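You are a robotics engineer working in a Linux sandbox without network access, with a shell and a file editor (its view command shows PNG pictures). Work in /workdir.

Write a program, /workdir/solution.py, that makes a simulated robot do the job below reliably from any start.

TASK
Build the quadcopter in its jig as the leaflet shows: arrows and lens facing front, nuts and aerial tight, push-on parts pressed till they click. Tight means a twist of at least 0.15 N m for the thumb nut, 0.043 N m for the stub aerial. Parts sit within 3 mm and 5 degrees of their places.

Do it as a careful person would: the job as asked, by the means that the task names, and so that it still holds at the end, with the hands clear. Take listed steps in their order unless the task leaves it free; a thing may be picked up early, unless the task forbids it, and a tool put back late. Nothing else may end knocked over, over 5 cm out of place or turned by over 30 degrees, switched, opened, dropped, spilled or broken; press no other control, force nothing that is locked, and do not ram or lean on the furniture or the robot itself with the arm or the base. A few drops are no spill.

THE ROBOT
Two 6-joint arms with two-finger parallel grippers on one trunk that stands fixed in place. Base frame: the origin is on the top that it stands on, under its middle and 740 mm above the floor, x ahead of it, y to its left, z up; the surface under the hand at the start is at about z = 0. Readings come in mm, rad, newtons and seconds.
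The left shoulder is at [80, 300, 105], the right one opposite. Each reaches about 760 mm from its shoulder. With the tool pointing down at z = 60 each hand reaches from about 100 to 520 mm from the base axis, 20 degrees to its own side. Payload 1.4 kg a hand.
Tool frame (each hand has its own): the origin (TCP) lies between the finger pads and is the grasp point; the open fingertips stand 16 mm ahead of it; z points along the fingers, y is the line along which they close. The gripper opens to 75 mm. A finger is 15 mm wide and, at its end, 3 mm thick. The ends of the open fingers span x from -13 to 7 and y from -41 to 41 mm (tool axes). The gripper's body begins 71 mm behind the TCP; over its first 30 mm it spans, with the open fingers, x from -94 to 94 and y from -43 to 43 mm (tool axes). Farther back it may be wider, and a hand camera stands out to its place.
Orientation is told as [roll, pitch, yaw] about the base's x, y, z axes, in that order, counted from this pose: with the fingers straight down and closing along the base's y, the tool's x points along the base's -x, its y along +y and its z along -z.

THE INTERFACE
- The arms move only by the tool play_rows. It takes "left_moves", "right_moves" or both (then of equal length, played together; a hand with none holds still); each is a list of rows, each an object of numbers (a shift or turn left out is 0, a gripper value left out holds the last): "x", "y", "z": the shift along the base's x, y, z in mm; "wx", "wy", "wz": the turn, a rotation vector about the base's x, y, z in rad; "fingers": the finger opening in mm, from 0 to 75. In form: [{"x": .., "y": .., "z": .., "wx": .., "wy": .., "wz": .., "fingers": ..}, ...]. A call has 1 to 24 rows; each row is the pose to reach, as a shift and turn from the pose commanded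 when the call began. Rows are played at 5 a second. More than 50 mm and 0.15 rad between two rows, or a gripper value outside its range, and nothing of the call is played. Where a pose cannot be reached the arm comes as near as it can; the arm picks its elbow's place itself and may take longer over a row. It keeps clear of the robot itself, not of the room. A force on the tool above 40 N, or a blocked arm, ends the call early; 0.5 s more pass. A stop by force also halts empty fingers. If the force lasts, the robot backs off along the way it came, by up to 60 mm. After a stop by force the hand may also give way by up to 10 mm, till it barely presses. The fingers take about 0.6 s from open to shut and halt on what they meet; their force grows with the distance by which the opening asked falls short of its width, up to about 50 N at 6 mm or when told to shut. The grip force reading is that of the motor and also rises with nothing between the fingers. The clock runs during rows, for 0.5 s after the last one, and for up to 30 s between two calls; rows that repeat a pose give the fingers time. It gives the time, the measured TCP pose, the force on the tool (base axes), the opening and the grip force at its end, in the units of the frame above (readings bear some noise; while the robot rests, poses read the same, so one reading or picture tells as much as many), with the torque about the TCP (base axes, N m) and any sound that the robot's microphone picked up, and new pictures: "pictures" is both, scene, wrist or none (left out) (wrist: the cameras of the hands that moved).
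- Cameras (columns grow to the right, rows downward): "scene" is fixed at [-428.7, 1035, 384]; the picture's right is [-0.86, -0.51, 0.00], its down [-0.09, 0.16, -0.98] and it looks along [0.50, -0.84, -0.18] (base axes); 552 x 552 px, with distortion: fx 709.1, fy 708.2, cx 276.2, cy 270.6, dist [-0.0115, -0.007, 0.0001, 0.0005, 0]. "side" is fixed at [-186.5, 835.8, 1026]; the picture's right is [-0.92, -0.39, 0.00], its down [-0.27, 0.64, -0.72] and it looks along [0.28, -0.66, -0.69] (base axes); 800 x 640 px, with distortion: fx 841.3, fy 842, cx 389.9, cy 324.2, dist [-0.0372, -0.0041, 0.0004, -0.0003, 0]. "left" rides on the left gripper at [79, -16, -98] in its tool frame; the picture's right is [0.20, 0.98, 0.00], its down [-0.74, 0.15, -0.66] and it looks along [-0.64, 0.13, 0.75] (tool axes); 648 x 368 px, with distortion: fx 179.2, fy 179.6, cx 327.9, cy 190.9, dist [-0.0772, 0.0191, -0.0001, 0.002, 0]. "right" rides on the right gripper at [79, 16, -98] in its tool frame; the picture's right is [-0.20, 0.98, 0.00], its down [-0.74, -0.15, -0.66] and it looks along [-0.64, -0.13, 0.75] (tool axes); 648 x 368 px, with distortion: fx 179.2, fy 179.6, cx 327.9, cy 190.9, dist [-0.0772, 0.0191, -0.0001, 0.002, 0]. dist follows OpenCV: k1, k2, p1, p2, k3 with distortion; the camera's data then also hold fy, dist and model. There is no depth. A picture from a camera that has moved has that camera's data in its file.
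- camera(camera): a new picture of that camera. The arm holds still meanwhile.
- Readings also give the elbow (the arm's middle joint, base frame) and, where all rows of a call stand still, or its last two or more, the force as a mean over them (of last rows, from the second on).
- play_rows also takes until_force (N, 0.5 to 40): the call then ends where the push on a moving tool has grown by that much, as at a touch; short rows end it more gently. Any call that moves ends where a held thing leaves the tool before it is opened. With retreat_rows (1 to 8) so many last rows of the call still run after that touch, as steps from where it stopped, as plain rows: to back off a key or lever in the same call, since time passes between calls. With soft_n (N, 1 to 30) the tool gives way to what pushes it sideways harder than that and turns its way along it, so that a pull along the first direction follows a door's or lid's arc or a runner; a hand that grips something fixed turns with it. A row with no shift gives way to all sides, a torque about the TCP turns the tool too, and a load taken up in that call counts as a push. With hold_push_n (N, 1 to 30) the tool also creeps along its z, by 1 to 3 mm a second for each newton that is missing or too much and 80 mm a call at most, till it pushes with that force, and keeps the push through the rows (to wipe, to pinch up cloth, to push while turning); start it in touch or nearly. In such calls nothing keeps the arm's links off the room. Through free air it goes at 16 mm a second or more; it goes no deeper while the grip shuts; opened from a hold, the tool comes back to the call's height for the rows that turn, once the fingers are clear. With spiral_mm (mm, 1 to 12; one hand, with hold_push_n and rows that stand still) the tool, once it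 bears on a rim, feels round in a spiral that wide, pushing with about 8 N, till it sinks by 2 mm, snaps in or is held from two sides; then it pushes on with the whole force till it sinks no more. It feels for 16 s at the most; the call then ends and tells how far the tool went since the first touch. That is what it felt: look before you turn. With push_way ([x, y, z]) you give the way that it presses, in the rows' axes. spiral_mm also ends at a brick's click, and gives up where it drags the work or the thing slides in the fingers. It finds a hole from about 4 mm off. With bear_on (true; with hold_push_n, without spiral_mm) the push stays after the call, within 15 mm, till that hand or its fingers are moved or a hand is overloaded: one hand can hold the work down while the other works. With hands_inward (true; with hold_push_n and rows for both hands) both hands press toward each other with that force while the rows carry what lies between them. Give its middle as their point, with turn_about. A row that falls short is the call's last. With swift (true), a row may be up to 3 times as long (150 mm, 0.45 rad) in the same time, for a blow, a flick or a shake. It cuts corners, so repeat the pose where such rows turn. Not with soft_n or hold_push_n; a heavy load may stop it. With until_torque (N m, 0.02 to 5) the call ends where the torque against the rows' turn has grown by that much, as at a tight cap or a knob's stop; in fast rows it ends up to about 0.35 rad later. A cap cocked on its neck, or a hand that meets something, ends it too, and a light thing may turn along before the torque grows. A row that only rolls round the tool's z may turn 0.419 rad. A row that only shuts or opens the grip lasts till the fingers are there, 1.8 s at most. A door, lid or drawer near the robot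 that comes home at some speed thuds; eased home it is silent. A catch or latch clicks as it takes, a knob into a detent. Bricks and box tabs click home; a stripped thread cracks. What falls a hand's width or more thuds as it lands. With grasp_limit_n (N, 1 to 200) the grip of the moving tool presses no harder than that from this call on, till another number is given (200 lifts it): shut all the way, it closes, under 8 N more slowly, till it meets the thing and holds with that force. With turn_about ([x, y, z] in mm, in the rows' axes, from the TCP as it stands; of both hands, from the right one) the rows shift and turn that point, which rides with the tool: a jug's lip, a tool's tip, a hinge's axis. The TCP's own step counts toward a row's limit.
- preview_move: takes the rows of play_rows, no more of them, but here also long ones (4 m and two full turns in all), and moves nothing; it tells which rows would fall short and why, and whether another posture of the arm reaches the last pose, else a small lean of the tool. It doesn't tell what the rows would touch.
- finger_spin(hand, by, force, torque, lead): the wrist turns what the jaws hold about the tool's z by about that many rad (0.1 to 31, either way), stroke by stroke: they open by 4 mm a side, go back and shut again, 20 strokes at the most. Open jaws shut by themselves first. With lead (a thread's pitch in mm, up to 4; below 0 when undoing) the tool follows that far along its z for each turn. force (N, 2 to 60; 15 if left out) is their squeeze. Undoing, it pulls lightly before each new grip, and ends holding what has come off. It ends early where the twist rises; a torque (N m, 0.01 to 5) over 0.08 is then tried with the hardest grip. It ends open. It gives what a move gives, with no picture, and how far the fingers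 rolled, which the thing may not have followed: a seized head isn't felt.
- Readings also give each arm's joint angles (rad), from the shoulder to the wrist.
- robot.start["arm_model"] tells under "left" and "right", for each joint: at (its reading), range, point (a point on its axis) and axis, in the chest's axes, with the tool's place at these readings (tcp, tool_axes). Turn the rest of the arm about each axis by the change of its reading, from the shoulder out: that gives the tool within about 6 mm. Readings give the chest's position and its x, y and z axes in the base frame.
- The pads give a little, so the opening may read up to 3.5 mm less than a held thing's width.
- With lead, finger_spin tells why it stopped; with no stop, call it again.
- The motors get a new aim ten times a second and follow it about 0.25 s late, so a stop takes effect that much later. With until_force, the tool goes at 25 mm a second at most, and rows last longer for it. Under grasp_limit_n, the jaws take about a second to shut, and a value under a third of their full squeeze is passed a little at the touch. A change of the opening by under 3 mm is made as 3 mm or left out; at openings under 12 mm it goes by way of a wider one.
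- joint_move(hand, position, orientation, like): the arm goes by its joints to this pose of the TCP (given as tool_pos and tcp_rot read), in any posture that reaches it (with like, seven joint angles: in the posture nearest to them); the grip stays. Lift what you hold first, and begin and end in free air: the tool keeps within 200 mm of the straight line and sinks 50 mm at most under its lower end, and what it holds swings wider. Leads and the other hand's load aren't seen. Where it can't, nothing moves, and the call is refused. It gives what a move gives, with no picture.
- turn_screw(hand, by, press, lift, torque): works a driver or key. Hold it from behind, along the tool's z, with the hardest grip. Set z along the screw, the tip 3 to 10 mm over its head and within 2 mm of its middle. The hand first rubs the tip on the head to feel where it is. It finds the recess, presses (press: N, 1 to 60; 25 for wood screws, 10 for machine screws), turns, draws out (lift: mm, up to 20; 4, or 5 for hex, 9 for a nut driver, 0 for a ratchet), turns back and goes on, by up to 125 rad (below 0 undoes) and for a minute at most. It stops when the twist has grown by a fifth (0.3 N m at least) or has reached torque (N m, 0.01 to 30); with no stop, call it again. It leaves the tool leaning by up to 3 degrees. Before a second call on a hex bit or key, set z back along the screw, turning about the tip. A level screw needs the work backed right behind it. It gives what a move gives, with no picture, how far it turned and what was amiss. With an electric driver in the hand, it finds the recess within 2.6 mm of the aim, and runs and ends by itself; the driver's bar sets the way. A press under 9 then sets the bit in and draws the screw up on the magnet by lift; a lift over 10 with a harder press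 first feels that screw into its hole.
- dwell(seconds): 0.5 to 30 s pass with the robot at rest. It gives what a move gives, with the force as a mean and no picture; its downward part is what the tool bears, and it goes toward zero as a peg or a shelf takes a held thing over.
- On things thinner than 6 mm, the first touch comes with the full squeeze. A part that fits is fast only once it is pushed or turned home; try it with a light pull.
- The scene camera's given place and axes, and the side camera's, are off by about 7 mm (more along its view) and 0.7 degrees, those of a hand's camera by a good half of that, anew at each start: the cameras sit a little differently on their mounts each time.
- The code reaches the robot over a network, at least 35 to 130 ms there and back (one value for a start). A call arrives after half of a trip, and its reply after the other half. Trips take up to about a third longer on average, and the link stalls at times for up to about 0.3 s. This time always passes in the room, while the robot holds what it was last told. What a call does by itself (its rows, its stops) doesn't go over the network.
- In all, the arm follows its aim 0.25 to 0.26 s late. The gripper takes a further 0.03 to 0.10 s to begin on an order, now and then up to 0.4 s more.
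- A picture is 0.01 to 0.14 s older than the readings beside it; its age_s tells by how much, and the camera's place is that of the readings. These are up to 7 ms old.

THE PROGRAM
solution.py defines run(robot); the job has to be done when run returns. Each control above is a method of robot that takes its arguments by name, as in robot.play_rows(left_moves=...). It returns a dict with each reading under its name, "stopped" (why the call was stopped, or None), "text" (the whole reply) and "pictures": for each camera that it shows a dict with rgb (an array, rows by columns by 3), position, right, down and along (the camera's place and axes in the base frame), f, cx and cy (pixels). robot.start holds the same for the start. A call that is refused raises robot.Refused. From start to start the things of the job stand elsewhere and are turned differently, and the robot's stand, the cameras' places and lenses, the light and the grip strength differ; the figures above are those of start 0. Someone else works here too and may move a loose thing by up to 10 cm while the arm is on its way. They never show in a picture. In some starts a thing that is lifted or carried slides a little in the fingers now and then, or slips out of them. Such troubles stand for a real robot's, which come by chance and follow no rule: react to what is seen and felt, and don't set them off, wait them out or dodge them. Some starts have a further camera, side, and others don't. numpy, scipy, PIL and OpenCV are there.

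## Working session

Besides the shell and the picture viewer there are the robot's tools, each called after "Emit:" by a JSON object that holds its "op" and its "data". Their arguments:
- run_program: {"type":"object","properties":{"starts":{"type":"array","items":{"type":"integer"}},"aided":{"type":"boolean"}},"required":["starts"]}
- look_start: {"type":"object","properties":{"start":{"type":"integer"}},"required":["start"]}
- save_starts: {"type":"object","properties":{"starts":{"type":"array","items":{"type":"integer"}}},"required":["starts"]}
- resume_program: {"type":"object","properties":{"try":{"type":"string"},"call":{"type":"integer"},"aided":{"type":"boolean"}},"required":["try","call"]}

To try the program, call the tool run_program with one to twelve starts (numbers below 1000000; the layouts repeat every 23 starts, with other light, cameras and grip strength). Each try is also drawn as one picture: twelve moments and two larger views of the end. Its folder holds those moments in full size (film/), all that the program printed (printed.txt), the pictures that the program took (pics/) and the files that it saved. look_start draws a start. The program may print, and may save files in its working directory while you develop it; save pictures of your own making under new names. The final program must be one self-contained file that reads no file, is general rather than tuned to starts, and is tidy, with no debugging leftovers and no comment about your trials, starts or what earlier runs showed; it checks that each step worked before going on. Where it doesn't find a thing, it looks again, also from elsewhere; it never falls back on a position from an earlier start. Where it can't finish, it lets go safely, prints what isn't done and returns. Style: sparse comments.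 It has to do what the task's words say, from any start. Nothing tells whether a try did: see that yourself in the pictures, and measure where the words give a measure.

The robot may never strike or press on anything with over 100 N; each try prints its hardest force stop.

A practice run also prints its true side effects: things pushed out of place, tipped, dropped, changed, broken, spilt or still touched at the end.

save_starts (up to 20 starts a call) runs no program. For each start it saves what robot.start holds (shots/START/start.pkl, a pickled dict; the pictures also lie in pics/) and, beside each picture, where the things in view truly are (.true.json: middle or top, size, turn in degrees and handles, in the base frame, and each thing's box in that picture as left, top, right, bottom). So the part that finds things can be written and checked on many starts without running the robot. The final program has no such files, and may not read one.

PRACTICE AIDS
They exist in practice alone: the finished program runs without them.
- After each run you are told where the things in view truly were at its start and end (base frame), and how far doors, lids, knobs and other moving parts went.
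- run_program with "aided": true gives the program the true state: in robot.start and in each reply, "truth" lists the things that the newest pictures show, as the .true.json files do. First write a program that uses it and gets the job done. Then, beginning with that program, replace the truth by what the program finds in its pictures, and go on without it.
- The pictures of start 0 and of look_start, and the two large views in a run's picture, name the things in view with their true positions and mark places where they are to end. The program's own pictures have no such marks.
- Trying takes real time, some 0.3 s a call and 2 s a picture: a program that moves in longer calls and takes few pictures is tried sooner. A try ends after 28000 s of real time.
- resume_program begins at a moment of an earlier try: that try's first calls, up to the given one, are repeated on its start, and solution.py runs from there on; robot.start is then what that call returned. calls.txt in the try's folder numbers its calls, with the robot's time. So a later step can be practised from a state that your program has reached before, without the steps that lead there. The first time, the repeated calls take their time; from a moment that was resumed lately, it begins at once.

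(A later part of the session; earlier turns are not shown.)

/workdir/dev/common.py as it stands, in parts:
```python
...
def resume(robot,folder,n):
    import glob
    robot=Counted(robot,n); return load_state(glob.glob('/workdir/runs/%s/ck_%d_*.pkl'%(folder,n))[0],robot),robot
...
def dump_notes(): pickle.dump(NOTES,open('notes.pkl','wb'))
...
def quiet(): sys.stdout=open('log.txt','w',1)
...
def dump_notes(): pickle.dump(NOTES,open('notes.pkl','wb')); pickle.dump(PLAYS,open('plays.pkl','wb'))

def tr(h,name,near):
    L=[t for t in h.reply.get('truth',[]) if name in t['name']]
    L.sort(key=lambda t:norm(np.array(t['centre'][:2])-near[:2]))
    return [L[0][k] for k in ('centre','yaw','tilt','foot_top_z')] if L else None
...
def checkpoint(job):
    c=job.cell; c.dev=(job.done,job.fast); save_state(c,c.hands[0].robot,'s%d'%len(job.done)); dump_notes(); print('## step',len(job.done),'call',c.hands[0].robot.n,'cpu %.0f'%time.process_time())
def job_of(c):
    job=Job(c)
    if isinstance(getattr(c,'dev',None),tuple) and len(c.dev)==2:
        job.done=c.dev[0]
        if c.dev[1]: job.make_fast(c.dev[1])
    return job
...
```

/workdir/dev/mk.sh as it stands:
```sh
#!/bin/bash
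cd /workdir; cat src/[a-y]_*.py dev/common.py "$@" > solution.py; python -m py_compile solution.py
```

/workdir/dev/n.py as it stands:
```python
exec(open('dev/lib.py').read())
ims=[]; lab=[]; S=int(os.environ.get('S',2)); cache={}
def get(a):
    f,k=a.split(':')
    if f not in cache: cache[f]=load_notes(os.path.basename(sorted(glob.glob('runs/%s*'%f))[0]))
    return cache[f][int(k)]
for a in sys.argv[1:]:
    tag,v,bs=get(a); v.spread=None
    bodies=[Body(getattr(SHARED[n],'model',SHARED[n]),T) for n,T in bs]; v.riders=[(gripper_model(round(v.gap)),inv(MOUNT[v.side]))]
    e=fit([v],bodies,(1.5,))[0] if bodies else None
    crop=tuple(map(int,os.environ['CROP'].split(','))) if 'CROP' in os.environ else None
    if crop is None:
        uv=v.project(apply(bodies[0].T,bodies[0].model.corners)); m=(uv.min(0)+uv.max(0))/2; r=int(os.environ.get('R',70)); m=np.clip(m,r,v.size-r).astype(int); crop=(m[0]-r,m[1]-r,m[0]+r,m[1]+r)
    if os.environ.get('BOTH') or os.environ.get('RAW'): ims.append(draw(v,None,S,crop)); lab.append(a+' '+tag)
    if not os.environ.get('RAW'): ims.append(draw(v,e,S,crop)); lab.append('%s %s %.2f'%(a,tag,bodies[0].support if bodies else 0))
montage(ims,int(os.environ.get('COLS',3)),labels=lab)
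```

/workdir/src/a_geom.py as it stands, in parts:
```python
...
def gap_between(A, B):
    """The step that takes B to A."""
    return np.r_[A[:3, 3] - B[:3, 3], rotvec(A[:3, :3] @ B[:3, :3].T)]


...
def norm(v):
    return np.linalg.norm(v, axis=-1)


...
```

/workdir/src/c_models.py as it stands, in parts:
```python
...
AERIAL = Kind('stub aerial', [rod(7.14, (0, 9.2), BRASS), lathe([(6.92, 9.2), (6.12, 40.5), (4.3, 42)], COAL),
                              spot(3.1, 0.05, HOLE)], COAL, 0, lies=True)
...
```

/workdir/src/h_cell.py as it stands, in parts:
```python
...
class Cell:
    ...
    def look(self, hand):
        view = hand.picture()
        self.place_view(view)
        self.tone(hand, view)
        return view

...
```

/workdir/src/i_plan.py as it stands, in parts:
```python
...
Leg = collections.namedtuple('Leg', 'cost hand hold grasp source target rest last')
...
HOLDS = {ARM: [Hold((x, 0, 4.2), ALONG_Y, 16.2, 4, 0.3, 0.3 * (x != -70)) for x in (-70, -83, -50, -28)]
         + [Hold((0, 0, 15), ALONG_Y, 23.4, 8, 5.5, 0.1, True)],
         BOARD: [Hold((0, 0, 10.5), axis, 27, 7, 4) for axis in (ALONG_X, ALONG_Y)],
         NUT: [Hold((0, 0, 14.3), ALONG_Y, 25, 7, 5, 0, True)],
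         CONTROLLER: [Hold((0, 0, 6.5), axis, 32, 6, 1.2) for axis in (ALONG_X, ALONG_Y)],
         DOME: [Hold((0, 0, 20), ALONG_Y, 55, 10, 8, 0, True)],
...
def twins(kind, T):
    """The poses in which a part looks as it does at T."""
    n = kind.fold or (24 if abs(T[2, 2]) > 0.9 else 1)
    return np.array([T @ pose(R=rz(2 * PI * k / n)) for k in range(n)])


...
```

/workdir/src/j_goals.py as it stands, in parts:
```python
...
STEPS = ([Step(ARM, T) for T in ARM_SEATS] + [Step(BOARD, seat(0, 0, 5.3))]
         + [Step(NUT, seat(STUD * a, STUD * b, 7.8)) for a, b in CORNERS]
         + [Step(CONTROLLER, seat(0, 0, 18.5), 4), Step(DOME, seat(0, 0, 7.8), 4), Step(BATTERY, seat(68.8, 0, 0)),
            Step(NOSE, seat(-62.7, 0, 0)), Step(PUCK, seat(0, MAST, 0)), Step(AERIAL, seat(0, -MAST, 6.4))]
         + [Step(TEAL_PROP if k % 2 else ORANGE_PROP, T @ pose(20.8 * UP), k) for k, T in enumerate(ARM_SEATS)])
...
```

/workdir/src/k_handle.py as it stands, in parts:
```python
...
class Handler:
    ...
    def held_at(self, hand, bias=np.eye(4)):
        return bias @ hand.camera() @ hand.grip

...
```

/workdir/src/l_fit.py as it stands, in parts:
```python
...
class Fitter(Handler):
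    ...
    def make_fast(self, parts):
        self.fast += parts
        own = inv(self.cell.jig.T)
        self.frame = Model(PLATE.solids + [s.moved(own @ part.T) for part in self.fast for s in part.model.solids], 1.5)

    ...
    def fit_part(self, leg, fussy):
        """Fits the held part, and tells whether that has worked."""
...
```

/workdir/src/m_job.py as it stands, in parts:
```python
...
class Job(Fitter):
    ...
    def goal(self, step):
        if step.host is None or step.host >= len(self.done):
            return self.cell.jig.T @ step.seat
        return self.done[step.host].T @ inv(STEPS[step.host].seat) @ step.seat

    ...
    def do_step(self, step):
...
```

```bash
cd /workdir; cut -c1-250 runs/030_start0/log.txt | head -150
```

```text
== thumb nut [286. 270.] left last cost 3.0 pen 0.0 tilt 9/9 t 525.2
hover #0 sup 0.86 ext 165 match 0.41 shown 1.00 [ 1.8  0.   0.   0.  -0.  -0.4] gap 39.3 F [ 0.6 -0.5  0.5]
closed #1 sup 0.66 ext 148 match 0.30 shown 0.99 [ 0.9 -0.5  0.   0.   0.  -0. ] gap 23.7 F [-0.5  0.3  0.9] [-0.7  0.4 -0.5 -0.   0.2 -0. ]
goal [343.7 -45.4  37.8]
jig #2 sup 0.53 ext 1196 [ 0.6 -0.4 -0.3  0.1 -0.   0.2] [-0.4 -0.1 -0.   0.  -0.   0. ]
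held #3 sup 0.55 ext 147 match 0.22 shown 0.99 [ 0.  0.  0. -0.  0.  0.] [0.66 0.56] slid 0.0
jig #4 sup 0.52 ext 1144 [ 0.4 -0.7 -0.4  0.1 -0.1 -0. ] [-0.5 -0.1 -0.  -0.  -0.   0. ]
held #5 sup 0.56 ext 147 match 0.23 shown 0.99 [ 0.  0.  0. -0.  0.  0.] [0.68 0.56] slid 0.0
lined up [-0.   0.6 15.4  0.3 -0.1  0.1]
lowered [ 0.6 -0.7  7.7  0.  -0.1 -0.3] gap 23.7 F [-0.4 -0.2 -0.4]  TRUE [[351.0, -45.0, 57.0], 142.0, 0, [47.0, 66.0]]
lowered [ 1.  -0.8  3.3 -0.4 -0.5 -0. ] gap 23.7 F [ 1.  -2.2  1. ]  TRUE [[351.0, -45.0, 52.0], 142.0, 0, [43.0, 62.0]]
 stroke turned 1.29 gap 23.7 F [ 2.1 -2.4  1.9] [-0.12, -0.06, 0.04]  TRUE [[351.0, -47.0, 52.0], 68.0, 0, [43.0, 62.0]]
 stroke turned 5.28 gap 23.7 F [ 2.4 -1.4  1. ] [0.07, 0.09, 0.04]  TRUE [[350.0, -46.0, 52.0], -160.0, 0, [42.0, 61.0]]
 stroke turned 9.27 gap 23.9 F [0.  0.3 0.2] [-0.07, -0.04, 0.01]  TRUE [[351.0, -46.0, 51.0], -28.0, 0, [42.0, 61.0]]
 stroke turned 13.26 gap 23.9 F [ 0.  -0.9  0.2] [0.0, -0.02, 0.04]  TRUE [[351.0, -46.0, 51.0], 104.0, 0, [41.0, 60.0]]
 stroke turned 17.24 gap 23.7 F [-1.8  3.3 -0.1] [-0.09, 0.05, 0.05]  TRUE [[350.0, -46.0, 50.0], -124.0, 0, [41.0, 60.0]]
 stroke turned 21.23 gap 23.7 F [ 2.5 -3.1 -0.3] [0.05, 0.08, 0.06]  TRUE [[350.0, -46.0, 50.0], 8.0, 0, [40.0, 59.0]]
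 stroke turned 25.22 gap 23.4 F [ 1.1 -1.3  0.4] [-0.12, 0.01, 0.06]  TRUE [[351.0, -46.0, 49.0], 140.0, 0, [40.0, 59.0]]
 stroke turned 29.20 gap 22.4 F [ 1.4 -0.1 -0.2] [0.06, -0.05, 0.04]  TRUE [[351.0, -46.0, 49.0], -95.0, 0, [39.0, 58.0]]
 stroke turned 33.19 gap 22.4 F [ 0.3 -0.1 -0.1] [0.08, 0.06, 0.02]  TRUE [[351.0, -46.0, 48.0], 38.0, 0, [38.0, 58.0]]
 stroke turned 37.18 gap 22.4 F [-1.1  2.   0.7] [-0.02, 0.04, 0.08]  TRUE [[351.0, -46.0, 48.0], 173.0, 0, [38.0, 57.0]]
 stroke turned 38.25 gap 22.4 F [-0.2  0.2  0. ] [-0.02, -0.12, -0.03] stopped in row 13 (left hand): the torque grew by the amount asked; th TRUE [[351.0, -46.0, 48.0], 116.0, 0, [38.0, 58.0]]
 stroke turned 38.56 gap 22.1 F [ 1.5 -1.9  0.9] [0.17, -0.04, -0.03] stopped in row 5 (left hand): the torque grew by the amount asked; the TRUE [[351.0, -46.0, 47.0], 114.0, 0, [38.0, 57.0]]
## step 6 call 391 cpu 4
measured motor arm sup 0.33 ext 421 [-1.7  2.1 -0.  -0.   0.   0.9]
measured motor arm sup 0.61 ext 868 [ 1.8  2.7  0.  -0.   0.   1.8]
measured motor arm sup 0.71 ext 554 [-2.3  2.4  0.  -0.  -0.  -2.5]
measured motor arm sup 0.60 ext 814 [ 1.5  0.6  0.  -0.   0.  -0.4]
measured power board sup 0.57 ext 2163 [-0.4 -0.3  0.  -0.  -0.   0. ]
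amiss []
== stub aerial [355. 321.] left via cost 15.8 pen 0.0 tilt 0/0 t 678.2
hover #6 sup 0.84 ext 218 match 0.61 shown 1.00 [ 2.2 -0.1  0.   0.   0.  -0.3] gap 27.0 F [0.4 0.2 0.5]
closed #7 sup 0.81 ext 212 match 0.50 shown 0.99 [ 0.7 -0.1  0.  -0.  -0.  -1.3] gap 12.0 F [ 0.1  0.7 -0.7] [ 0.   0.5  0.1 -0.2 -0.   0.2]
held #8 sup 0.80 ext 212 match 0.38 shown 0.99 [-0.1  0.1  0.  -0.   0.  -0. ] [0.99 0.88] slid 0.0
down [-0.5  0.8 -0.4  0.2 -0.1 -0.1] gap 12.0 F [-0.2  0.3  1.4]
left #9 sup 0.82 ext 224 match 0.52 shown 1.00 [-0.3  1.4 -0.  -0.   0.   0. ]
== stub aerial [230. 133.] right via cost 11.6 pen 0.0 tilt 46/46 t 530.0
hover #10 sup 0.72 ext 108 match 0.42 shown 1.00 [ 1.7  1.2  0.  -0.   0.   0.5] gap 27.0 F [-0.1  0.3  0.1]
closed #11 sup 0.51 ext 41 match 0.10 shown 0.82 [ 0.  -0.3 -0.   0.  -0.  -0.9] gap 11.7 F [-0.1 -0.6  1.4] [-0.3 -0.1 -0.1 -0.2 -0.1 -0.1]
held #12 sup 0.73 ext 39 match 0.55 shown 0.83 [-0.   0.1  0.  -0.3 -0.6  0.3] [0.87 0.89 0.4  0.86 0.26 0.22] slid 0.6
down [-0.   0.3 -0.3  0.1  0.1  0. ] gap 11.7 F [-0.6 -0.4  2.5]
left #13 sup 0.66 ext 70 match 0.54 shown 1.00 [-0.7  0.8  0.  -0.   0.  -0.1]
== stub aerial [ 325. -227.] right last cost 2.6 pen 0.0 tilt 0/0 t 754.0
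hover #14 sup 0.85 ext 123 match 0.56 shown 1.00 [ 0.2  0.4 -0.  -0.   0.   0. ] gap 26.8 F [-0.2  0.3  0.9]
closed #15 sup 0.78 ext 97 match 0.55 shown 0.94 [ 0.1 -0.4 -0.  -0.  -0.  -0. ] gap 12.2 F [-0.3  0.8  0.8] [0.13 0.9  0.53 0.   0.   0.  ]
goal [ 378.3 -138.9   36.4]
Traceback (most recent call last):
  File "solution.py", line 2197, in run
    part=job.do_step(STEPS[k]); job.done.append(part)
  File "solution.py", line 2039, in do_step
    elif self.fit_part(leg, fussy=faults < 2):
         ~~~~~~~~~~~~~^^^^^^^^^^^^^^^^^^^^^^^
  File "solution.py", line 2186, in _fp
    CURRENT[:]=leg.hand.load.kind.name,leg.target[:3,3]; print('goal',leg.target[:3,3].round(1)); return _fit_part(self,leg,fussy)
                                                                                                         ~~~~~~~~~^^^^^^^^^^^^^^^^
  File "solution.py", line 1962, in fit_part
    bias = self.enter(hand, goal, fussy)
  File "solution.py", line 1863, in enter
    bias, slid = self.sight(hand)
                 ~~~~~~~~~~^^^^^^
  File "solution.py", line 1850, in sight
    note('jig', view, scene[0], gap_between(view.T, hand.camera()), gap_between(scene[0].T, self.cell.jig.T))
    ~~~~^^^^^^^^^^^^^^^^^^^^^^^^^^^^^^^^^^^^^^^^^^^^^^^^^^^^^^^^^^^^^^^^^^^^^^^^^^^^^^^^^^^^^^^^^^^^^^^^^^^^^
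  File "solution.py", line 2183, in note
    _note(tag,*a)
    ~~~~~^^^^^^^^
  File "solution.py", line 2131, in note
    NOTES.append((tag,slim(x),[(NAME[id(b.model)],b.T) for b in a if isinstance(b,Body)])); out.append('#%d'%(len(NOTES)-1))
                                ~~~~^^^^^^^^^^^^^
KeyError: 140463916922736
## step 6 call 449 cpu 13
== positioning puck [ 417. -234.] right via cost 12.6 pen 0.0 tilt 0/0 t 771.9
hover #16 sup 0.65 ext 190 match 0.65 shown 1.00 [-0.4  0.3 -0.   0.  -0.  -0.2] gap 40.3 F [-0.4 -0.3  0.4]
closed #17 sup 0.54 ext 202 match 0.45 shown 0.99 [-0.4 -0.2  0.   0.  -0.   0.2] gap 24.2 F [ 0.8 -0.2  0.3] [ 0.2 -0.   1.3 -0.2 -0.1 -0.1]
held #18 sup 0.57 ext 202 match 0.29 shown 0.99 [-0.1 -0.  -0.   0.  -0.   0. ] [0.72 0.59] slid 0.0
down [ 0.1  1.1 -0.2  0.2 -0.1 -0.1] gap 24.2 F [-0.9 -0.7  2.9]
left #19 sup 0.51 ext 195 match 0.46 shown 1.00 [ 2.5  1.4 -0.   0.   0.  -3.9]
== positioning puck [198. -82.] left via cost 8.4 pen 0.0 tilt 40/40 t 717.1
hover #20 sup 0.18 ext 107 match 0.50 shown 1.00 [-1.6  4.1 -0.  -0.  -0.  -0.3] gap 39.8 F [-0.1 -0.2  0.8]
closed #21 sup 0.18 ext 85 match -0.08 shown 0.98 [ 0.2 -0.2  0.   0.   0.  -0.5] gap 24.2 F [-1.  -0.2  0.6] [ 0.4  0.3  1.5  0.1 -0.3  0.2]
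held #22 sup 0.64 ext 86 match 0.56 shown 0.95 [ 2.1  2.9 -1.6  3.9 -9.1  1.7] [0.62 0.77 0.76 0.8  0.47 0.52] slid 5.1
held #23 sup 0.53 ext 86 match 0.69 shown 0.95 [ 0.  0. -0. -0.  0. -0.] [0.88 0.79] slid 0.0
down [-0.4 -0.8  4.5 -0.8  0.1 -0.1] gap 24.2 F [-0.8  3.2  7. ]
left #24 sup 0.90 ext 92 match 0.84 shown 1.00 [-2.1  3.3 -0.  -0.  -0.   0. ]
== positioning puck [312. 231.] left last cost 0.4 pen 0.0 tilt 0/0 t 869.4
hover #25 sup 0.70 ext 147 match 0.83 shown 1.00 [ 0.1 -0.5 -0.   0.  -0.  -0. ] gap 40.0 F [1.5 0.  0.3]
closed #26 sup 0.45 ext 161 match 0.51 shown 0.99 [ 1.2  0.4 -0.   0.  -0.   0.1] gap 24.2 F [ 0.4  0.  -0.8] [-0.9  0.4 -0.7  0.1  0.2  0.1]
goal [377.5 -19.3  30. ]
Traceback (most recent call last):
  File "solution.py", line 2197, in run
    part=job.do_step(STEPS[k]); job.done.append(part)
  File "solution.py", line 2039, in do_step
    elif self.fit_part(leg, fussy=faults < 2):
         ~~~~~~~~~~~~~^^^^^^^^^^^^^^^^^^^^^^^
  File "solution.py", line 2186, in _fp
    CURRENT[:]=leg.hand.load.kind.name,leg.target[:3,3]; print('goal',leg.target[:3,3].round(1)); return _fit_part(self,leg,fussy)
                                                                                                         ~~~~~~~~~^^^^^^^^^^^^^^^^
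  File "solution.py", line 1962, in fit_part
    bias = self.enter(hand, goal, fussy)
  File "solution.py", line 1863, in enter
    bias, slid = self.sight(hand)
                 ~~~~~~~~~~^^^^^^
  File "solution.py", line 1850, in sight
    note('jig', view, scene[0], gap_between(view.T, hand.camera()), gap_between(scene[0].T, self.cell.jig.T))
    ~~~~^^^^^^^^^^^^^^^^^^^^^^^^^^^^^^^^^^^^^^^^^^^^^^^^^^^^^^^^^^^^^^^^^^^^^^^^^^^^^^^^^^^^^^^^^^^^^^^^^^^^^
  File "solution.py", line 2183, in note
    _note(tag,*a)
    ~~~~~^^^^^^^^
  File "solution.py", line 2131, in note
    NOTES.append((tag,slim(x),[(NAME[id(b.model)],b.T) for b in a if isinstance(b,Body)])); out.append('#%d'%(len(NOTES)-1))
                                ~~~~^^^^^^^^^^^^^
KeyError: 140463916922736
## step 6 call 515 cpu 26
== battery [481. 199.] left last cost 5.2 pen 0.0 tilt 27/27 t 890.9
hover #27 sup 0.80 ext 361 match 0.62 shown 1.00 [-0.1 -0.7 -0.   0.  -0.  -0.3] gap 69.9 F [-0.6 -0.4 -0.5]
closed #28 sup 0.70 ext 360 match 0.56 shown 1.00 [ 0.2 -0.1 -0.   0.  -0.   0.1] gap 55.4 F [0.8 0.2 2.2] [ 0.3 -0.2  0.5  0.  -0.2  0. ]
goal [446.7 -78.6  30. ]
Traceback (most recent call last):
  File "solution.py", line 2197, in run
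    part=job.do_step(STEPS[k]); job.done.append(part)
  File "solution.py", line 2039, in do_step
    elif self.fit_part(leg, fussy=faults < 2):
         ~~~~~~~~~~~~~^^^^^^^^^^^^^^^^^^^^^^^
  File "solution.py", line 2186, in _fp
    CURRENT[:]=leg.hand.load.kind.name,leg.target[:3,3]; print('goal',leg.target[:3,3].round(1)); return _fit_part(self,leg,fussy)
                                                                                                         ~~~~~~~~~^^^^^^^^^^^^^^^^
  File "solution.py", line 1962, in fit_part
    bias = self.enter(hand, goal, fussy)
  File "solution.py", line 1863, in enter
    bias, slid = self.sight(hand)
                 ~~~~~~~~~~^^^^^^
  File "solution.py", line 1850, in sight
    note('jig', view, scene[0], gap_between(view.T, hand.camera()), gap_between(scene[0].T, self.cell.jig.T))
    ~~~~^^^^^^^^^^^^^^^^^^^^^^^^^^^^^^^^^^^^^^^^^^^^^^^^^^^^^^^^^^^^^^^^^^^^^^^^^^^^^^^^^^^^^^^^^^^^^^^^^^^^^
  File "solution.py", line 2183, in note
    _note(tag,*a)
    ~~~~~^^^^^^^^
  File "solution.py", line 2131, in note
    NOTES.append((tag,slim(x),[(NAME[id(b.model)],b.T) for b in a if isinstance(b,Body)])); out.append('#%d'%(len(NOTES)-1))
                                ~~~~^^^^^^^^^^^^^
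KeyError: 140463916922736
## step 6 call 529 cpu 27
```

```bash
cd /workdir && sed -i "s/\[(NAME\[id(b.model)\],b.T)/[(NAME.get(id(b.model),'plate'),b.T)/" dev/common.py && cat > dev/e14.py <<'E'
def run(robot):
    quiet(); c,robot=resume(robot,'030_start0',449); job=job_of(c)
    h=c.hands[1]; part=h.load; here=job.held_at(h); goal=min(twins(AERIAL,job.goal(STEPS[14])),key=lambda T:norm(gap_between(T,here)[3:]))
    leg=Leg(0,h,HOLDS[AERIAL][0],None,None,goal,0,True)
    try:
        print('tight',job.fit_part(leg,True)); job.done.append(part); job.make_fast([part]); checkpoint(job)
        c.look(h); print(tr(h,'aerial',goal[:3,3]))
    except Exception: traceback.print_exc(file=sys.stdout)
    for k in (13,11):
        try:
            part=job.do_step(STEPS[k]); job.done.append(part); job.make_fast([part])
        except Exception: traceback.print_exc(file=sys.stdout)
        checkpoint(job)
    dump_notes()
E
dev/mk.sh dev/e14.py
```

```text
(no output)
```

Emit:
{"op": "resume_program", "data": {"try": "030_start0", "call": 449, "aided": true}}

```text
start 0: the program ran to its end; ended at 1203 s after 240 calls; force stops 0; side effects: none; picture: runs/031_start0/film.png
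truly, at the start (base frame, mm): motor arm middle [304.0, 113.0, 14.0], turned -177.0 degrees; motor arm middle [166.0, 13.0, 14.0], turned -161.0 degrees; motor arm middle [453.0, 48.0, 14.0], turned 169.0 degrees; motor arm middle [396.0, 188.0, 14.0], turned 98.0 degrees; power board middle [108.0, -134.0, 10.0], turned -150.0 degrees; small battery middle [489.0, 198.0, 13.0], turned 88.0 degrees; thumb nut middle [342.0, 157.0, 10.0], turned -91.0 degrees; thumb nut middle [250.0, 210.0, 10.0], turned -90.0 degrees; thumb nut middle [295.0, 269.0, 10.0], turned -129.0 degrees; thumb nut middle [238.0, 267.0, 10.0], turned -121.0 degrees; flight controller middle [548.0, -389.0, 5.0], turned 136.0 degrees; dome cover middle [246.0, -215.0, 20.0], turned -71.0 degrees; nose camera middle [160.0, 114.0, 12.0], turned 71.0 degrees; stub aerial middle [364.0, 319.0, 7.0], turned -75.0 degrees; positioning puck middle [421.0, -238.0, 12.0], turned -117.0 degrees; teal propeller middle [472.0, -350.0, 9.0], turned -137.0 degrees
truly, at the end (base frame, mm): motor arm middle [331.0, -131.0, 44.0], turned -137.0 degrees; motor arm middle [439.0, -131.0, 44.0], turned -42.0 degrees; motor arm middle [333.0, -27.0, 44.0], turned 134.0 degrees; motor arm middle [435.0, -26.0, 44.0], turned 49.0 degrees; power board middle [384.0, -80.0, 45.0], turned -90.0 degrees; small battery middle [453.0, -79.0, 43.0], turned 90.0 degrees; thumb nut middle [342.0, 157.0, 10.0], turned -91.0 degrees; thumb nut middle [250.0, 210.0, 10.0], turned -90.0 degrees; thumb nut middle [351.0, -46.0, 47.0], turned 114.0 degrees; thumb nut middle [238.0, 267.0, 10.0], turned -121.0 degrees; flight controller middle [548.0, -389.0, 5.0], turned 136.0 degrees; dome cover middle [246.0, -215.0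, 20.0], turned -71.0 degrees; nose camera middle [160.0, 114.0, 12.0], turned 71.0 degrees; stub aerial middle [385.0, -140.0, 57.0], turned -113.0 degrees; positioning puck middle [385.0, -20.0, 47.0], turned 53.0 degrees; teal propeller middle [472.0, -350.0, 9.0], turned -137.0 degrees
```

```bash
cd /workdir; cut -c1-250 runs/031_start0/log.txt | head -150
```

```text
goal [ 378.3 -138.9   36.4]
jig #0 sup 0.59 ext 3747 [-0.5 -0.2  0.6  0.1 -0.1 -0. ] [ 0.3  0.3 -0.   0.   0.   0.3]
held #1 sup 0.77 ext 91 match 0.26 shown 0.94 [-0.   0.1 -0.1 -0.  -0.   0. ] [0.9  0.78] slid 0.0
jig #2 sup 0.59 ext 3835 [-0.4 -0.5  0.7  0.1 -0.1 -0. ] [ 0.3  0.3 -0.  -0.   0.   0.3]
held #3 sup 0.69 ext 95 match 0.22 shown 0.94 [-0.1  0.1 -0.1 -0.  -0.   0. ] [0.81 0.69] slid 0.0
lined up [ 1.6  0.6  8.9 -0.  -0.3  0.1]
lowered [-0.4  0.7  1.9  0.1  0.   0.2] gap 12.2 F [ 0.5 -0.1  2. ]  TRUE [[385.0, -140.0, 59.0], -115.0, 0, [38.0, 80.0]]
 stroke turned 0.30 gap 12.2 F [-0.4 -0.7  1. ] [-0.07, 0.01, 0.03]  TRUE [[385.0, -140.0, 59.0], -132.0, 0, [38.0, 80.0]]
 stroke turned 4.50 gap 12.5 F [ 0.5 -2.   0.7] [0.08, -0.2, 0.03]  TRUE [[385.0, -139.0, 59.0], -13.0, 0, [38.0, 80.0]]
 stroke turned 8.70 gap 12.5 F [0.4 0.5 1. ] [0.06, -0.04, 0.01]  TRUE [[385.0, -140.0, 58.0], 107.0, 0, [37.0, 79.0]]
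 stroke turned 12.89 gap 12.5 F [ 0.2  0.1 -1.9] [0.0, -0.02, 0.06]  TRUE [[385.0, -140.0, 58.0], -133.0, 0, [37.0, 79.0]]
 stroke turned 17.08 gap 12.2 F [ 1.5 -0.7  0.4] [0.05, -0.08, 0.04]  TRUE [[385.0, -140.0, 57.0], -14.0, 0, [36.0, 78.0]]
 stroke turned 18.92 gap 12.2 F [1.  0.4 1.1] [0.11, 0.17, -0.06] stopped in row 9 (right hand): the torque grew by the amount asked; th TRUE [[385.0, -140.0, 57.0], -112.0, 0, [36.0, 78.0]]
 stroke turned 19.00 gap 12.5 F [2.1 0.6 1. ] [0.04, 0.02, -0.04] stopped in row 3 (right hand): the torque grew by the amount asked; th TRUE [[385.0, -140.0, 57.0], -113.0, 0, [36.0, 78.0]]
 stroke turned 19.06 gap 12.5 F [1.1 0.8 0.2] [0.04, -0.02, -0.01] stopped in row 3 (right hand): the torque grew by the amount asked; th TRUE [[385.0, -140.0, 57.0], -114.0, 0, [36.0, 78.0]]
 stroke turned 19.12 gap 12.5 F [0.5 0.  1.6] [0.06, 0.03, -0.07] stopped in row 3 (right hand): the torque grew by the amount asked; th TRUE [[385.0, -140.0, 57.0], -114.0, 0, [36.0, 78.0]]
 stroke turned 19.18 gap 12.5 F [-0.7  0.8  0.3] [0.13, -0.19, -0.07] stopped in row 3 (right hand): the torque grew by the amount asked; th TRUE [[386.0, -140.0, 57.0], -112.0, 0, [36.0, 78.0]]
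 stroke turned 19.25 gap 12.5 F [1.7 0.4 0.2] [0.07, 0.04, -0.08] stopped in row 3 (right hand): the torque grew by the amount asked; th TRUE [[385.0, -140.0, 57.0], -113.0, 0, [36.0, 78.0]]
 stroke turned 19.30 gap 12.5 F [-0.3 -0.2  0.2] [0.15, 0.06, -0.04] stopped in row 3 (right hand): the torque grew by the amount asked; th TRUE [[385.0, -140.0, 57.0], -113.0, 0, [36.0, 78.0]]
 stroke turned 19.36 gap 12.5 F [ 2.3  0.5 -0.3] [0.01, 0.06, -0.1] stopped in row 3 (right hand): the torque grew by the amount asked; th TRUE [[385.0, -140.0, 57.0], -114.0, 0, [36.0, 78.0]]
 stroke turned 19.42 gap 12.5 F [-0.6  0.1  0.5] [0.11, 0.04, -0.06] stopped in row 3 (right hand): the torque grew by the amount asked; th TRUE [[385.0, -140.0, 57.0], -114.0, 0, [36.0, 78.0]]
 stroke turned 19.46 gap 12.5 F [ 0.5 -0.7  0.3] [0.12, 0.08, -0.04] stopped in row 3 (right hand): the torque grew by the amount asked; th TRUE [[384.0, -140.0, 57.0], -114.0, 0, [36.0, 78.0]]
 stroke turned 19.51 gap 12.5 F [ 0.7 -0.3 -0.1] [0.13, 0.09, -0.01] stopped in row 3 (right hand): the torque grew by the amount asked; th TRUE [[385.0, -140.0, 57.0], -114.0, 0, [36.0, 78.0]]
 stroke turned 19.57 gap 12.5 F [0.3 0.1 0.9] [0.15, -0.01, 0.01] stopped in row 3 (right hand): the torque grew by the amount asked; th TRUE [[385.0, -139.0, 57.0], -114.0, 0, [36.0, 78.0]]
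 stroke turned 19.61 gap 12.5 F [0.3 0.3 1. ] [0.07, 0.05, -0.06] stopped in row 3 (right hand): the torque grew by the amount asked; th TRUE [[385.0, -140.0, 57.0], -114.0, 0, [36.0, 78.0]]
 stroke turned 19.66 gap 12.5 F [ 1.5  0.6 -0.5] [-0.01, -0.01, -0.07] stopped in row 3 (right hand): the torque grew by the amount asked; th TRUE [[385.0, -140.0, 57.0], -114.0, 0, [36.0, 78.0]]
 stroke turned 19.70 gap 12.5 F [ 0.9 -0.3  0.7] [0.12, 0.1, -0.03] stopped in row 3 (right hand): the torque grew by the amount asked; th TRUE [[385.0, -140.0, 57.0], -113.0, 0, [36.0, 78.0]]
 stroke turned 19.78 gap 12.5 F [1.2 0.4 0.9] [0.13, 0.02, -0.04] stopped in row 3 (right hand): the torque grew by the amount asked; th TRUE [[385.0, -140.0, 57.0], -112.0, 0, [36.0, 78.0]]
 stroke turned 19.84 gap 12.5 F [0.5 0.2 0.8] [0.08, -0.04, -0.04] stopped in row 3 (right hand): the torque grew by the amount asked; th TRUE [[385.0, -140.0, 57.0], -113.0, 0, [36.0, 78.0]]
 stroke turned 19.89 gap 12.5 F [ 0.1 -0.3 -0.9] [0.19, 0.06, -0.02] stopped in row 3 (right hand): the torque grew by the amount asked; th TRUE [[385.0, -140.0, 57.0], -114.0, 0, [36.0, 78.0]]
 stroke turned 19.95 gap 12.5 F [ 1.3  0.7 -0.1] [0.1, 0.07, -0.03] stopped in row 3 (right hand): the torque grew by the amount asked; th TRUE [[385.0, -140.0, 57.0], -114.0, 0, [36.0, 78.0]]
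 stroke turned 19.99 gap 12.5 F [ 0.1 -0.3 -0.5] [0.14, -0.06, -0.04] stopped in row 3 (right hand): the torque grew by the amount asked; th TRUE [[385.0, -140.0, 57.0], -113.0, 0, [36.0, 78.0]]
 stroke turned 20.05 gap 12.2 F [1.4 0.7 0.3] [0.1, 0.13, -0.06] stopped in row 3 (right hand): the torque grew by the amount asked; th TRUE [[385.0, -140.0, 57.0], -114.0, 0, [36.0, 78.0]]
 stroke turned 20.10 gap 12.5 F [ 0.   0.  -0.4] [0.15, -0.04, -0.07] stopped in row 3 (right hand): the torque grew by the amount asked; th TRUE [[385.0, -139.0, 57.0], -114.0, 0, [36.0, 78.0]]
 stroke turned 20.14 gap 12.5 F [0.9 0.2 1. ] [0.14, 0.08, -0.04] stopped in row 3 (right hand): the torque grew by the amount asked; th TRUE [[385.0, -140.0, 57.0], -114.0, 0, [36.0, 78.0]]
 stroke turned 20.18 gap 12.5 F [ 1.6  0.8 -0.1] [0.0, 0.01, -0.04] stopped in row 3 (right hand): the torque grew by the amount asked; th TRUE [[385.0, -140.0, 57.0], -114.0, 0, [36.0, 78.0]]
 stroke turned 20.23 gap 12.5 F [ 0.5  0.6 -0.1] [0.04, 0.02, -0.06] stopped in row 3 (right hand): the torque grew by the amount asked; th TRUE [[385.0, -140.0, 57.0], -113.0, 0, [36.0, 78.0]]
 stroke turned 20.29 gap 12.5 F [ 2.4 -0.3  0.6] [0.09, 0.11, -0.02] stopped in row 3 (right hand): the torque grew by the amount asked; th TRUE [[385.0, -140.0, 57.0], -114.0, 0, [36.0, 78.0]]
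 stroke turned 20.34 gap 12.5 F [ 0.2  0.6 -0.4] [0.15, 0.03, -0.03] stopped in row 3 (right hand): the torque grew by the amount asked; th TRUE [[385.0, -140.0, 57.0], -114.0, 0, [36.0, 78.0]]
 stroke turned 20.38 gap 12.5 F [ 0.6 -0.4 -0.3] [0.08, 0.14, -0.05] stopped in row 3 (right hand): the torque grew by the amount asked; th TRUE [[385.0, -140.0, 57.0], -114.0, 0, [36.0, 78.0]]
 stroke turned 20.43 gap 12.5 F [ 0.8 -0.1  0.3] [0.12, 0.06, -0.03] stopped in row 3 (right hand): the torque grew by the amount asked; th TRUE [[385.0, -140.0, 57.0], -114.0, 0, [36.0, 78.0]]
 stroke turned 20.48 gap 12.5 F [ 0.  -0.5 -0.1] [0.15, -0.04, -0.03] stopped in row 3 (right hand): the torque grew by the amount asked; th TRUE [[385.0, -140.0, 57.0], -114.0, 0, [36.0, 78.0]]
 stroke turned 20.52 gap 12.5 F [ 0.5  0.7 -0.8] [0.07, -0.04, -0.01] stopped in row 3 (right hand): the torque grew by the amount asked; th TRUE [[385.0, -140.0, 57.0], -114.0, 0, [36.0, 78.0]]
 stroke turned 20.57 gap 12.5 F [0.6 1.1 0.9] [0.08, -0.02, -0.01] stopped in row 3 (right hand): the torque grew by the amount asked; th TRUE [[385.0, -140.0, 57.0], -113.0, 0, [36.0, 78.0]]
 stroke turned 20.63 gap 12.5 F [1.5 0.2 1.1] [0.09, 0.14, -0.07] stopped in row 3 (right hand): the torque grew by the amount asked; th TRUE [[385.0, -140.0, 57.0], -113.0, 0, [36.0, 78.0]]
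 stroke turned 20.69 gap 12.5 F [ 1.4 -0.1  0.1] [0.15, 0.15, -0.01] stopped in row 3 (right hand): the torque grew by the amount asked; th TRUE [[385.0, -140.0, 57.0], -114.0, 0, [36.0, 78.0]]
 stroke turned 20.75 gap 12.5 F [1.8 0.  0.4] [0.09, -0.09, -0.05] stopped in row 3 (right hand): the torque grew by the amount asked; th TRUE [[385.0, -140.0, 57.0], -112.0, 0, [36.0, 78.0]]
 stroke turned 20.83 gap 12.5 F [0.7 0.2 0.2] [0.06, -0.17, -0.05] stopped in row 3 (right hand): the torque grew by the amount asked; th TRUE [[386.0, -140.0, 57.0], -112.0, 0, [36.0, 78.0]]
 stroke turned 20.89 gap 12.2 F [1.6 0.6 1.4] [0.01, -0.02, -0.06] stopped in row 3 (right hand): the torque grew by the amount asked; th TRUE [[385.0, -140.0, 57.0], -112.0, 0, [36.0, 78.0]]
 stroke turned 20.95 gap 12.5 F [ 1.3 -0.2 -0.5] [0.1, 0.11, -0.05] stopped in row 3 (right hand): the torque grew by the amount asked; th TRUE [[385.0, -140.0, 57.0], -113.0, 0, [36.0, 78.0]]
 stroke turned 21.02 gap 12.5 F [ 2.  -0.3  0. ] [0.15, 0.02, -0.04] stopped in row 3 (right hand): the torque grew by the amount asked; th TRUE [[385.0, -140.0, 57.0], -112.0, 0, [36.0, 78.0]]
 stroke turned 21.10 gap 12.5 F [1.2 0.4 1.1] [0.11, 0.11, -0.01] stopped in row 3 (right hand): the torque grew by the amount asked; th TRUE [[385.0, -140.0, 57.0], -114.0, 0, [36.0, 78.0]]
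 stroke turned 21.16 gap 12.5 F [1.3 1.4 0.8] [0.0, -0.06, -0.06] stopped in row 3 (right hand): the torque grew by the amount asked; th TRUE [[386.0, -140.0, 57.0], -112.0, 0, [36.0, 78.0]]
 stroke turned 21.22 gap 12.5 F [1.7 0.8 1.1] [0.12, -0.02, -0.04] stopped in row 3 (right hand): the torque grew by the amount asked; th TRUE [[385.0, -140.0, 57.0], -112.0, 0, [36.0, 78.0]]
 stroke turned 21.29 gap 12.5 F [ 0.8 -0.2 -0.6] [0.1, -0.08, -0.05] stopped in row 3 (right hand): the torque grew by the amount asked; th TRUE [[385.0, -140.0, 57.0], -114.0, 0, [36.0, 78.0]]
 stroke turned 21.33 gap 12.5 F [ 0.3 -0.4  0. ] [0.17, 0.02, 0.01] stopped in row 3 (right hand): the torque grew by the amount asked; th TRUE [[385.0, -140.0, 57.0], -114.0, 0, [36.0, 78.0]]
 stroke turned 21.38 gap 12.5 F [ 1.7 -0.1  2. ] [-0.09, 0.23, -0.05] stopped in row 3 (right hand): the torque grew by the amount asked; th TRUE [[384.0, -140.0, 57.0], -112.0, 0, [36.0, 78.0]]
 stroke turned 21.48 gap 12.2 F [0.8 2.2 0.8] [0.09, 0.03, -0.04] stopped in row 3 (right hand): the torque grew by the amount asked; th TRUE [[385.0, -140.0, 57.0], -114.0, 0, [36.0, 78.0]]
 stroke turned 21.52 gap 12.5 F [ 0.5 -0.3 -1.1] [0.15, -0.01, 0.01] stopped in row 3 (right hand): the torque grew by the amount asked; th TRUE [[385.0, -140.0, 57.0], -114.0, 0, [36.0, 78.0]]
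 stroke turned 21.56 gap 12.5 F [ 1.2 -0.2 -1.2] [0.18, 0.08, -0.08] stopped in row 3 (right hand): the torque grew by the amount asked; th TRUE [[385.0, -140.0, 57.0], -114.0, 0, [36.0, 78.0]]
tight True
## step 7 call 571 cpu 4
[[385.0, -140.0, 57.0], -114.0, 0, [36.0, 78.0]]
== positioning puck [ 417. -234.] right via cost 12.6 pen 0.0 tilt 0/0 t 1000.8
hover #4 sup 0.62 ext 189 match 0.62 shown 1.00 [-0.1 -0.3 -0.   0.  -0.   0.3] gap 39.5 F [1.2 0.8 0.1]
closed #5 sup 0.54 ext 200 match 0.43 shown 0.98 [ 1.5  0.7  0.   0.  -0.  -0. ] gap 24.2 F [ 0.2  0.1 -0.9] [-1.2 -0.   0.7  0.1  0.3  0.2]
held #6 sup 0.58 ext 198 match 0.27 shown 0.99 [-0. -0.  0.  0.  0.  0.] [0.71 0.61] slid 0.0
down [-0.4 -0.3 -0.1 -0.2  0.   0.1] gap 24.2 F [-0.1 -1.2  2.9]
left #7 sup 0.51 ext 193 match 0.43 shown 1.00 [-3.1 -2.6 -0.  -0.  -0.   3.1]
== positioning puck [190. -87.] left via cost 8.4 pen 0.0 tilt 40/40 t 771.9
hover #8 sup 0.18 ext 107 match 0.54 shown 1.00 [-2.2  3.3 -0.  -0.  -0.   0.2] gap 39.8 F [ 0.2 -0.6  1.1]
closed #9 sup 0.12 ext 97 match -0.05 shown 0.98 [-0.5  0.2 -0.  -0.  -0.   1.3] gap 24.2 F [0.1 0.2 0.5] [ 0.2  0.5  0.  -0.1  0.   0.2]
held #10 sup 0.61 ext 88 match 0.58 shown 0.94 [ 2.   2.5 -0.9  5.  -8.3  0.7] [0.57 0.75 0.75 0.78 0.6  0.59] slid 4.3
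held #11 sup 0.51 ext 88 match 0.68 shown 0.94 [ 0. -0. -0.  0.  0.  0.] [0.84 0.78] slid 0.0
down [ 0.6 -0.5  5.3 -0.4 -0.1  0.1] gap 24.2 F [-0.2  2.6  7.7]
left #12 sup 0.93 ext 92 match 0.83 shown 1.00 [-0.6  3.5 -0.  -0.  -0.   0.7]
== positioning puck [313. 231.] left last cost 0.4 pen 0.0 tilt 0/0 t 1104.1
hover #13 sup 0.70 ext 148 match 0.82 shown 1.00 [ 0.3 -0.7 -0.   0.  -0.  -0.1] gap 40.0 F [-0.8  0.2 -0.1]
closed #14 sup 0.44 ext 163 match 0.50 shown 0.98 [ 0.6 -0.1 -0.   0.  -0.   0.4] gap 24.2 F [-0.5  0.3  1.5] [-0.2  0.6  1.4 -0.1  0.1  0.3]
goal [377.5 -19.3  30. ]
jig #15 sup 0.58 ext 4203 [ 0.3  0.5  0.5 -0.  -0.1  0.1] [-0.4  0.4  0.   0.   0.   0.2]
held #16 sup 0.45 ext 163 match 0.40 shown 0.98 [ 0.  -0.  -0.   0.1 -0.   0. ] [0.65 0.54] slid 0.0
jig #17 sup 0.57 ext 4442 [-0.2  0.8 -0.1 -0.  -0.1  0. ] [-0.3  0.4  0.   0.   0.   0.2]
held #18 sup 0.43 ext 163 match 0.41 shown 0.98 [ 0. -0. -0.  0. -0.  0.] [0.63 0.52] slid 0.0
lined up [ 0.   0.6 12.6  0.3 -0.1 -0.2]
lowered [ 0.1 -0.1  2.4  0.1 -0.1  0.2] gap 24.2 F [ 0.7 -2.  -0.1]  TRUE [[384.0, -19.0, 49.0], 53.0, 1, [32.0, 67.0]]
lowered [-0.  -0.1  0.4 -0.3  0.   0. ] gap 24.2 F [-2.3  2.6 -0.5]  TRUE [[384.0, -20.0, 48.0], 53.0, 0, [31.0, 65.0]]
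 push 8 [-0.6  1.4 -1.7  0.3  0.  -0.1] gap 24.2 F [-1.2  0.5  7.3]  TRUE [[384.0, -20.0, 48.0], 53.0, 0, [31.0, 65.0]]
 push 13 [-0.8  2.1 -3.   0.5  0.1 -0. ] gap 24.2 F [-0.5  0.8 12.1]  TRUE [[384.0, -20.0, 48.0], 53.0, 0, [31.0, 65.0]]
 push 17 [-0.9  2.  -5.   0.5  0.2 -0.2] gap 24.2 F [ 1.9 -1.4 16.9] heard: snap TRUE [[385.0, -20.0, 47.0], 53.0, 0, [30.0, 64.0]]
## step 8 call 651 cpu 24
== battery [481. 199.] left last cost 5.2 pen 0.0 tilt 27/27 t 1140.7
hover #19 sup 0.82 ext 360 match 0.65 shown 1.00 [-0.1 -0.3 -0.   0.  -0.  -0.5] gap 70.2 F [-0.3  1.2  0.3]
closed #20 sup 0.69 ext 361 match 0.58 shown 1.00 [ 0.   0.1 -0.  -0.  -0.  -0.1] gap 55.4 F [-0.8 -0.1  0.8] [-0.  -0.4  0.7 -0.1  0.1  0. ]
goal [446.7 -78.6  30. ]
jig #21 sup 0.53 ext 3669 [-0.9  1.4 -0.4 -0.   0.1  0. ] [-0.4  0.4  0.   0.   0.   0. ]
held #22 sup 0.53 ext 354 match 0.41 shown 1.00 [-0. -0. -0. -0. -0. -0.] [0.74 0.65] slid 0.0
jig #23 sup 0.53 ext 3701 [-0.4  1.1  1.1 -0.  -0.1  0. ] [-0.3  0.6  0.   0.   0.  -0. ]
held #24 sup 0.46 ext 356 match 0.37 shown 1.00 [ 0.   0.   0.  -0.1 -0.   0. ] [0.65 0.54] slid 0.0
lined up [ 0.  -0.1 10.3  0.1 -0.1  0.1]
lowered [-0.6 -0.3  2.6 -0.  -0.1 -0.2] gap 55.4 F [ 2.2 -2.1  1. ]  TRUE [[453.0, -79.0, 43.0], 90.0, 0, [30.0, 56.0]]
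lowered [ 0.4 -0.2  2.2 -0.5 -0.3 -0.2] gap 55.4 F [ 2.8 -5.   2.8]  TRUE [[454.0, -80.0, 43.0], 90.0, 0, [30.0, 56.0]]
 push 8 [-1.3  0.5 -3.   0.1  0.4 -0.2] gap 55.4 F [-0.8  0.5  7.3]  TRUE [[453.0, -79.0, 43.0], 90.0, 0, [30.0, 56.0]]
 push 13 [-1.8  1.2 -4.7  0.3  0.5 -0.2] gap 55.4 F [ 0.9 -1.5 13.3]  TRUE [[453.0, -79.0, 43.0], 90.0, 0, [30.0, 56.0]]
 push 17 [-2.9  2.2 -6.7  0.4  0.8 -0.3] gap 55.4 F [-1.4 -0.3 15.7]  TRUE [[453.0, -79.0, 43.0], 90.0, 0, [30.0, 56.0]]
jig #25 sup 0.56 ext 3470 [-2.1  1.7 -1.3  0.   0.1  0. ] [-0.1  0.3  0.   0.   0.   0. ]
 push 9 [-1.4  1.1 -3.4  0.3  0.6  0.1] gap 0.0 F [-0.8  2.   6.7]  TRUE [[453.0, -79.0, 43.0], 90.0, 0, [30.0, 56.0]]
 push 16 [-2.3  2.5 -6.2  0.4  0.6 -0.1] gap 0.0 F [ 0.7  0.4 15.6]  TRUE [[453.0, -79.0, 43.0], 90.0, 0, [29.0, 56.0]]
 push 21 [-2.8  2.2 -8.3  0.8  0.7 -0.1] gap 0.0 F [-1.7  1.3 18.9]  TRUE [[454.0, -79.0, 42.0], 90.0, 1, [29.0, 56.0]]
Trying again: the left arm cannot reach there.
Traceback (most recent call last):
  File "solution.py", line 2198, in run
    part=job.do_step(STEPS[k]); job.done.append(part); job.make_fast([part])
  File "solution.py", line 2049, in do_step
    raise GiveUp(f'the {step.kind.name} could not be made fast') from None
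sol.GiveUp: the battery could not be made fast
## step 8 call 689 cpu 26
```

```bash
cd /workdir && S=3 R=55 BOTH=1 COLS=4 python dev/n.py 031:8 031:9 031:10 031:11 031:7 031:12 2>&1 | tail -3
```

```text
(no output)
```

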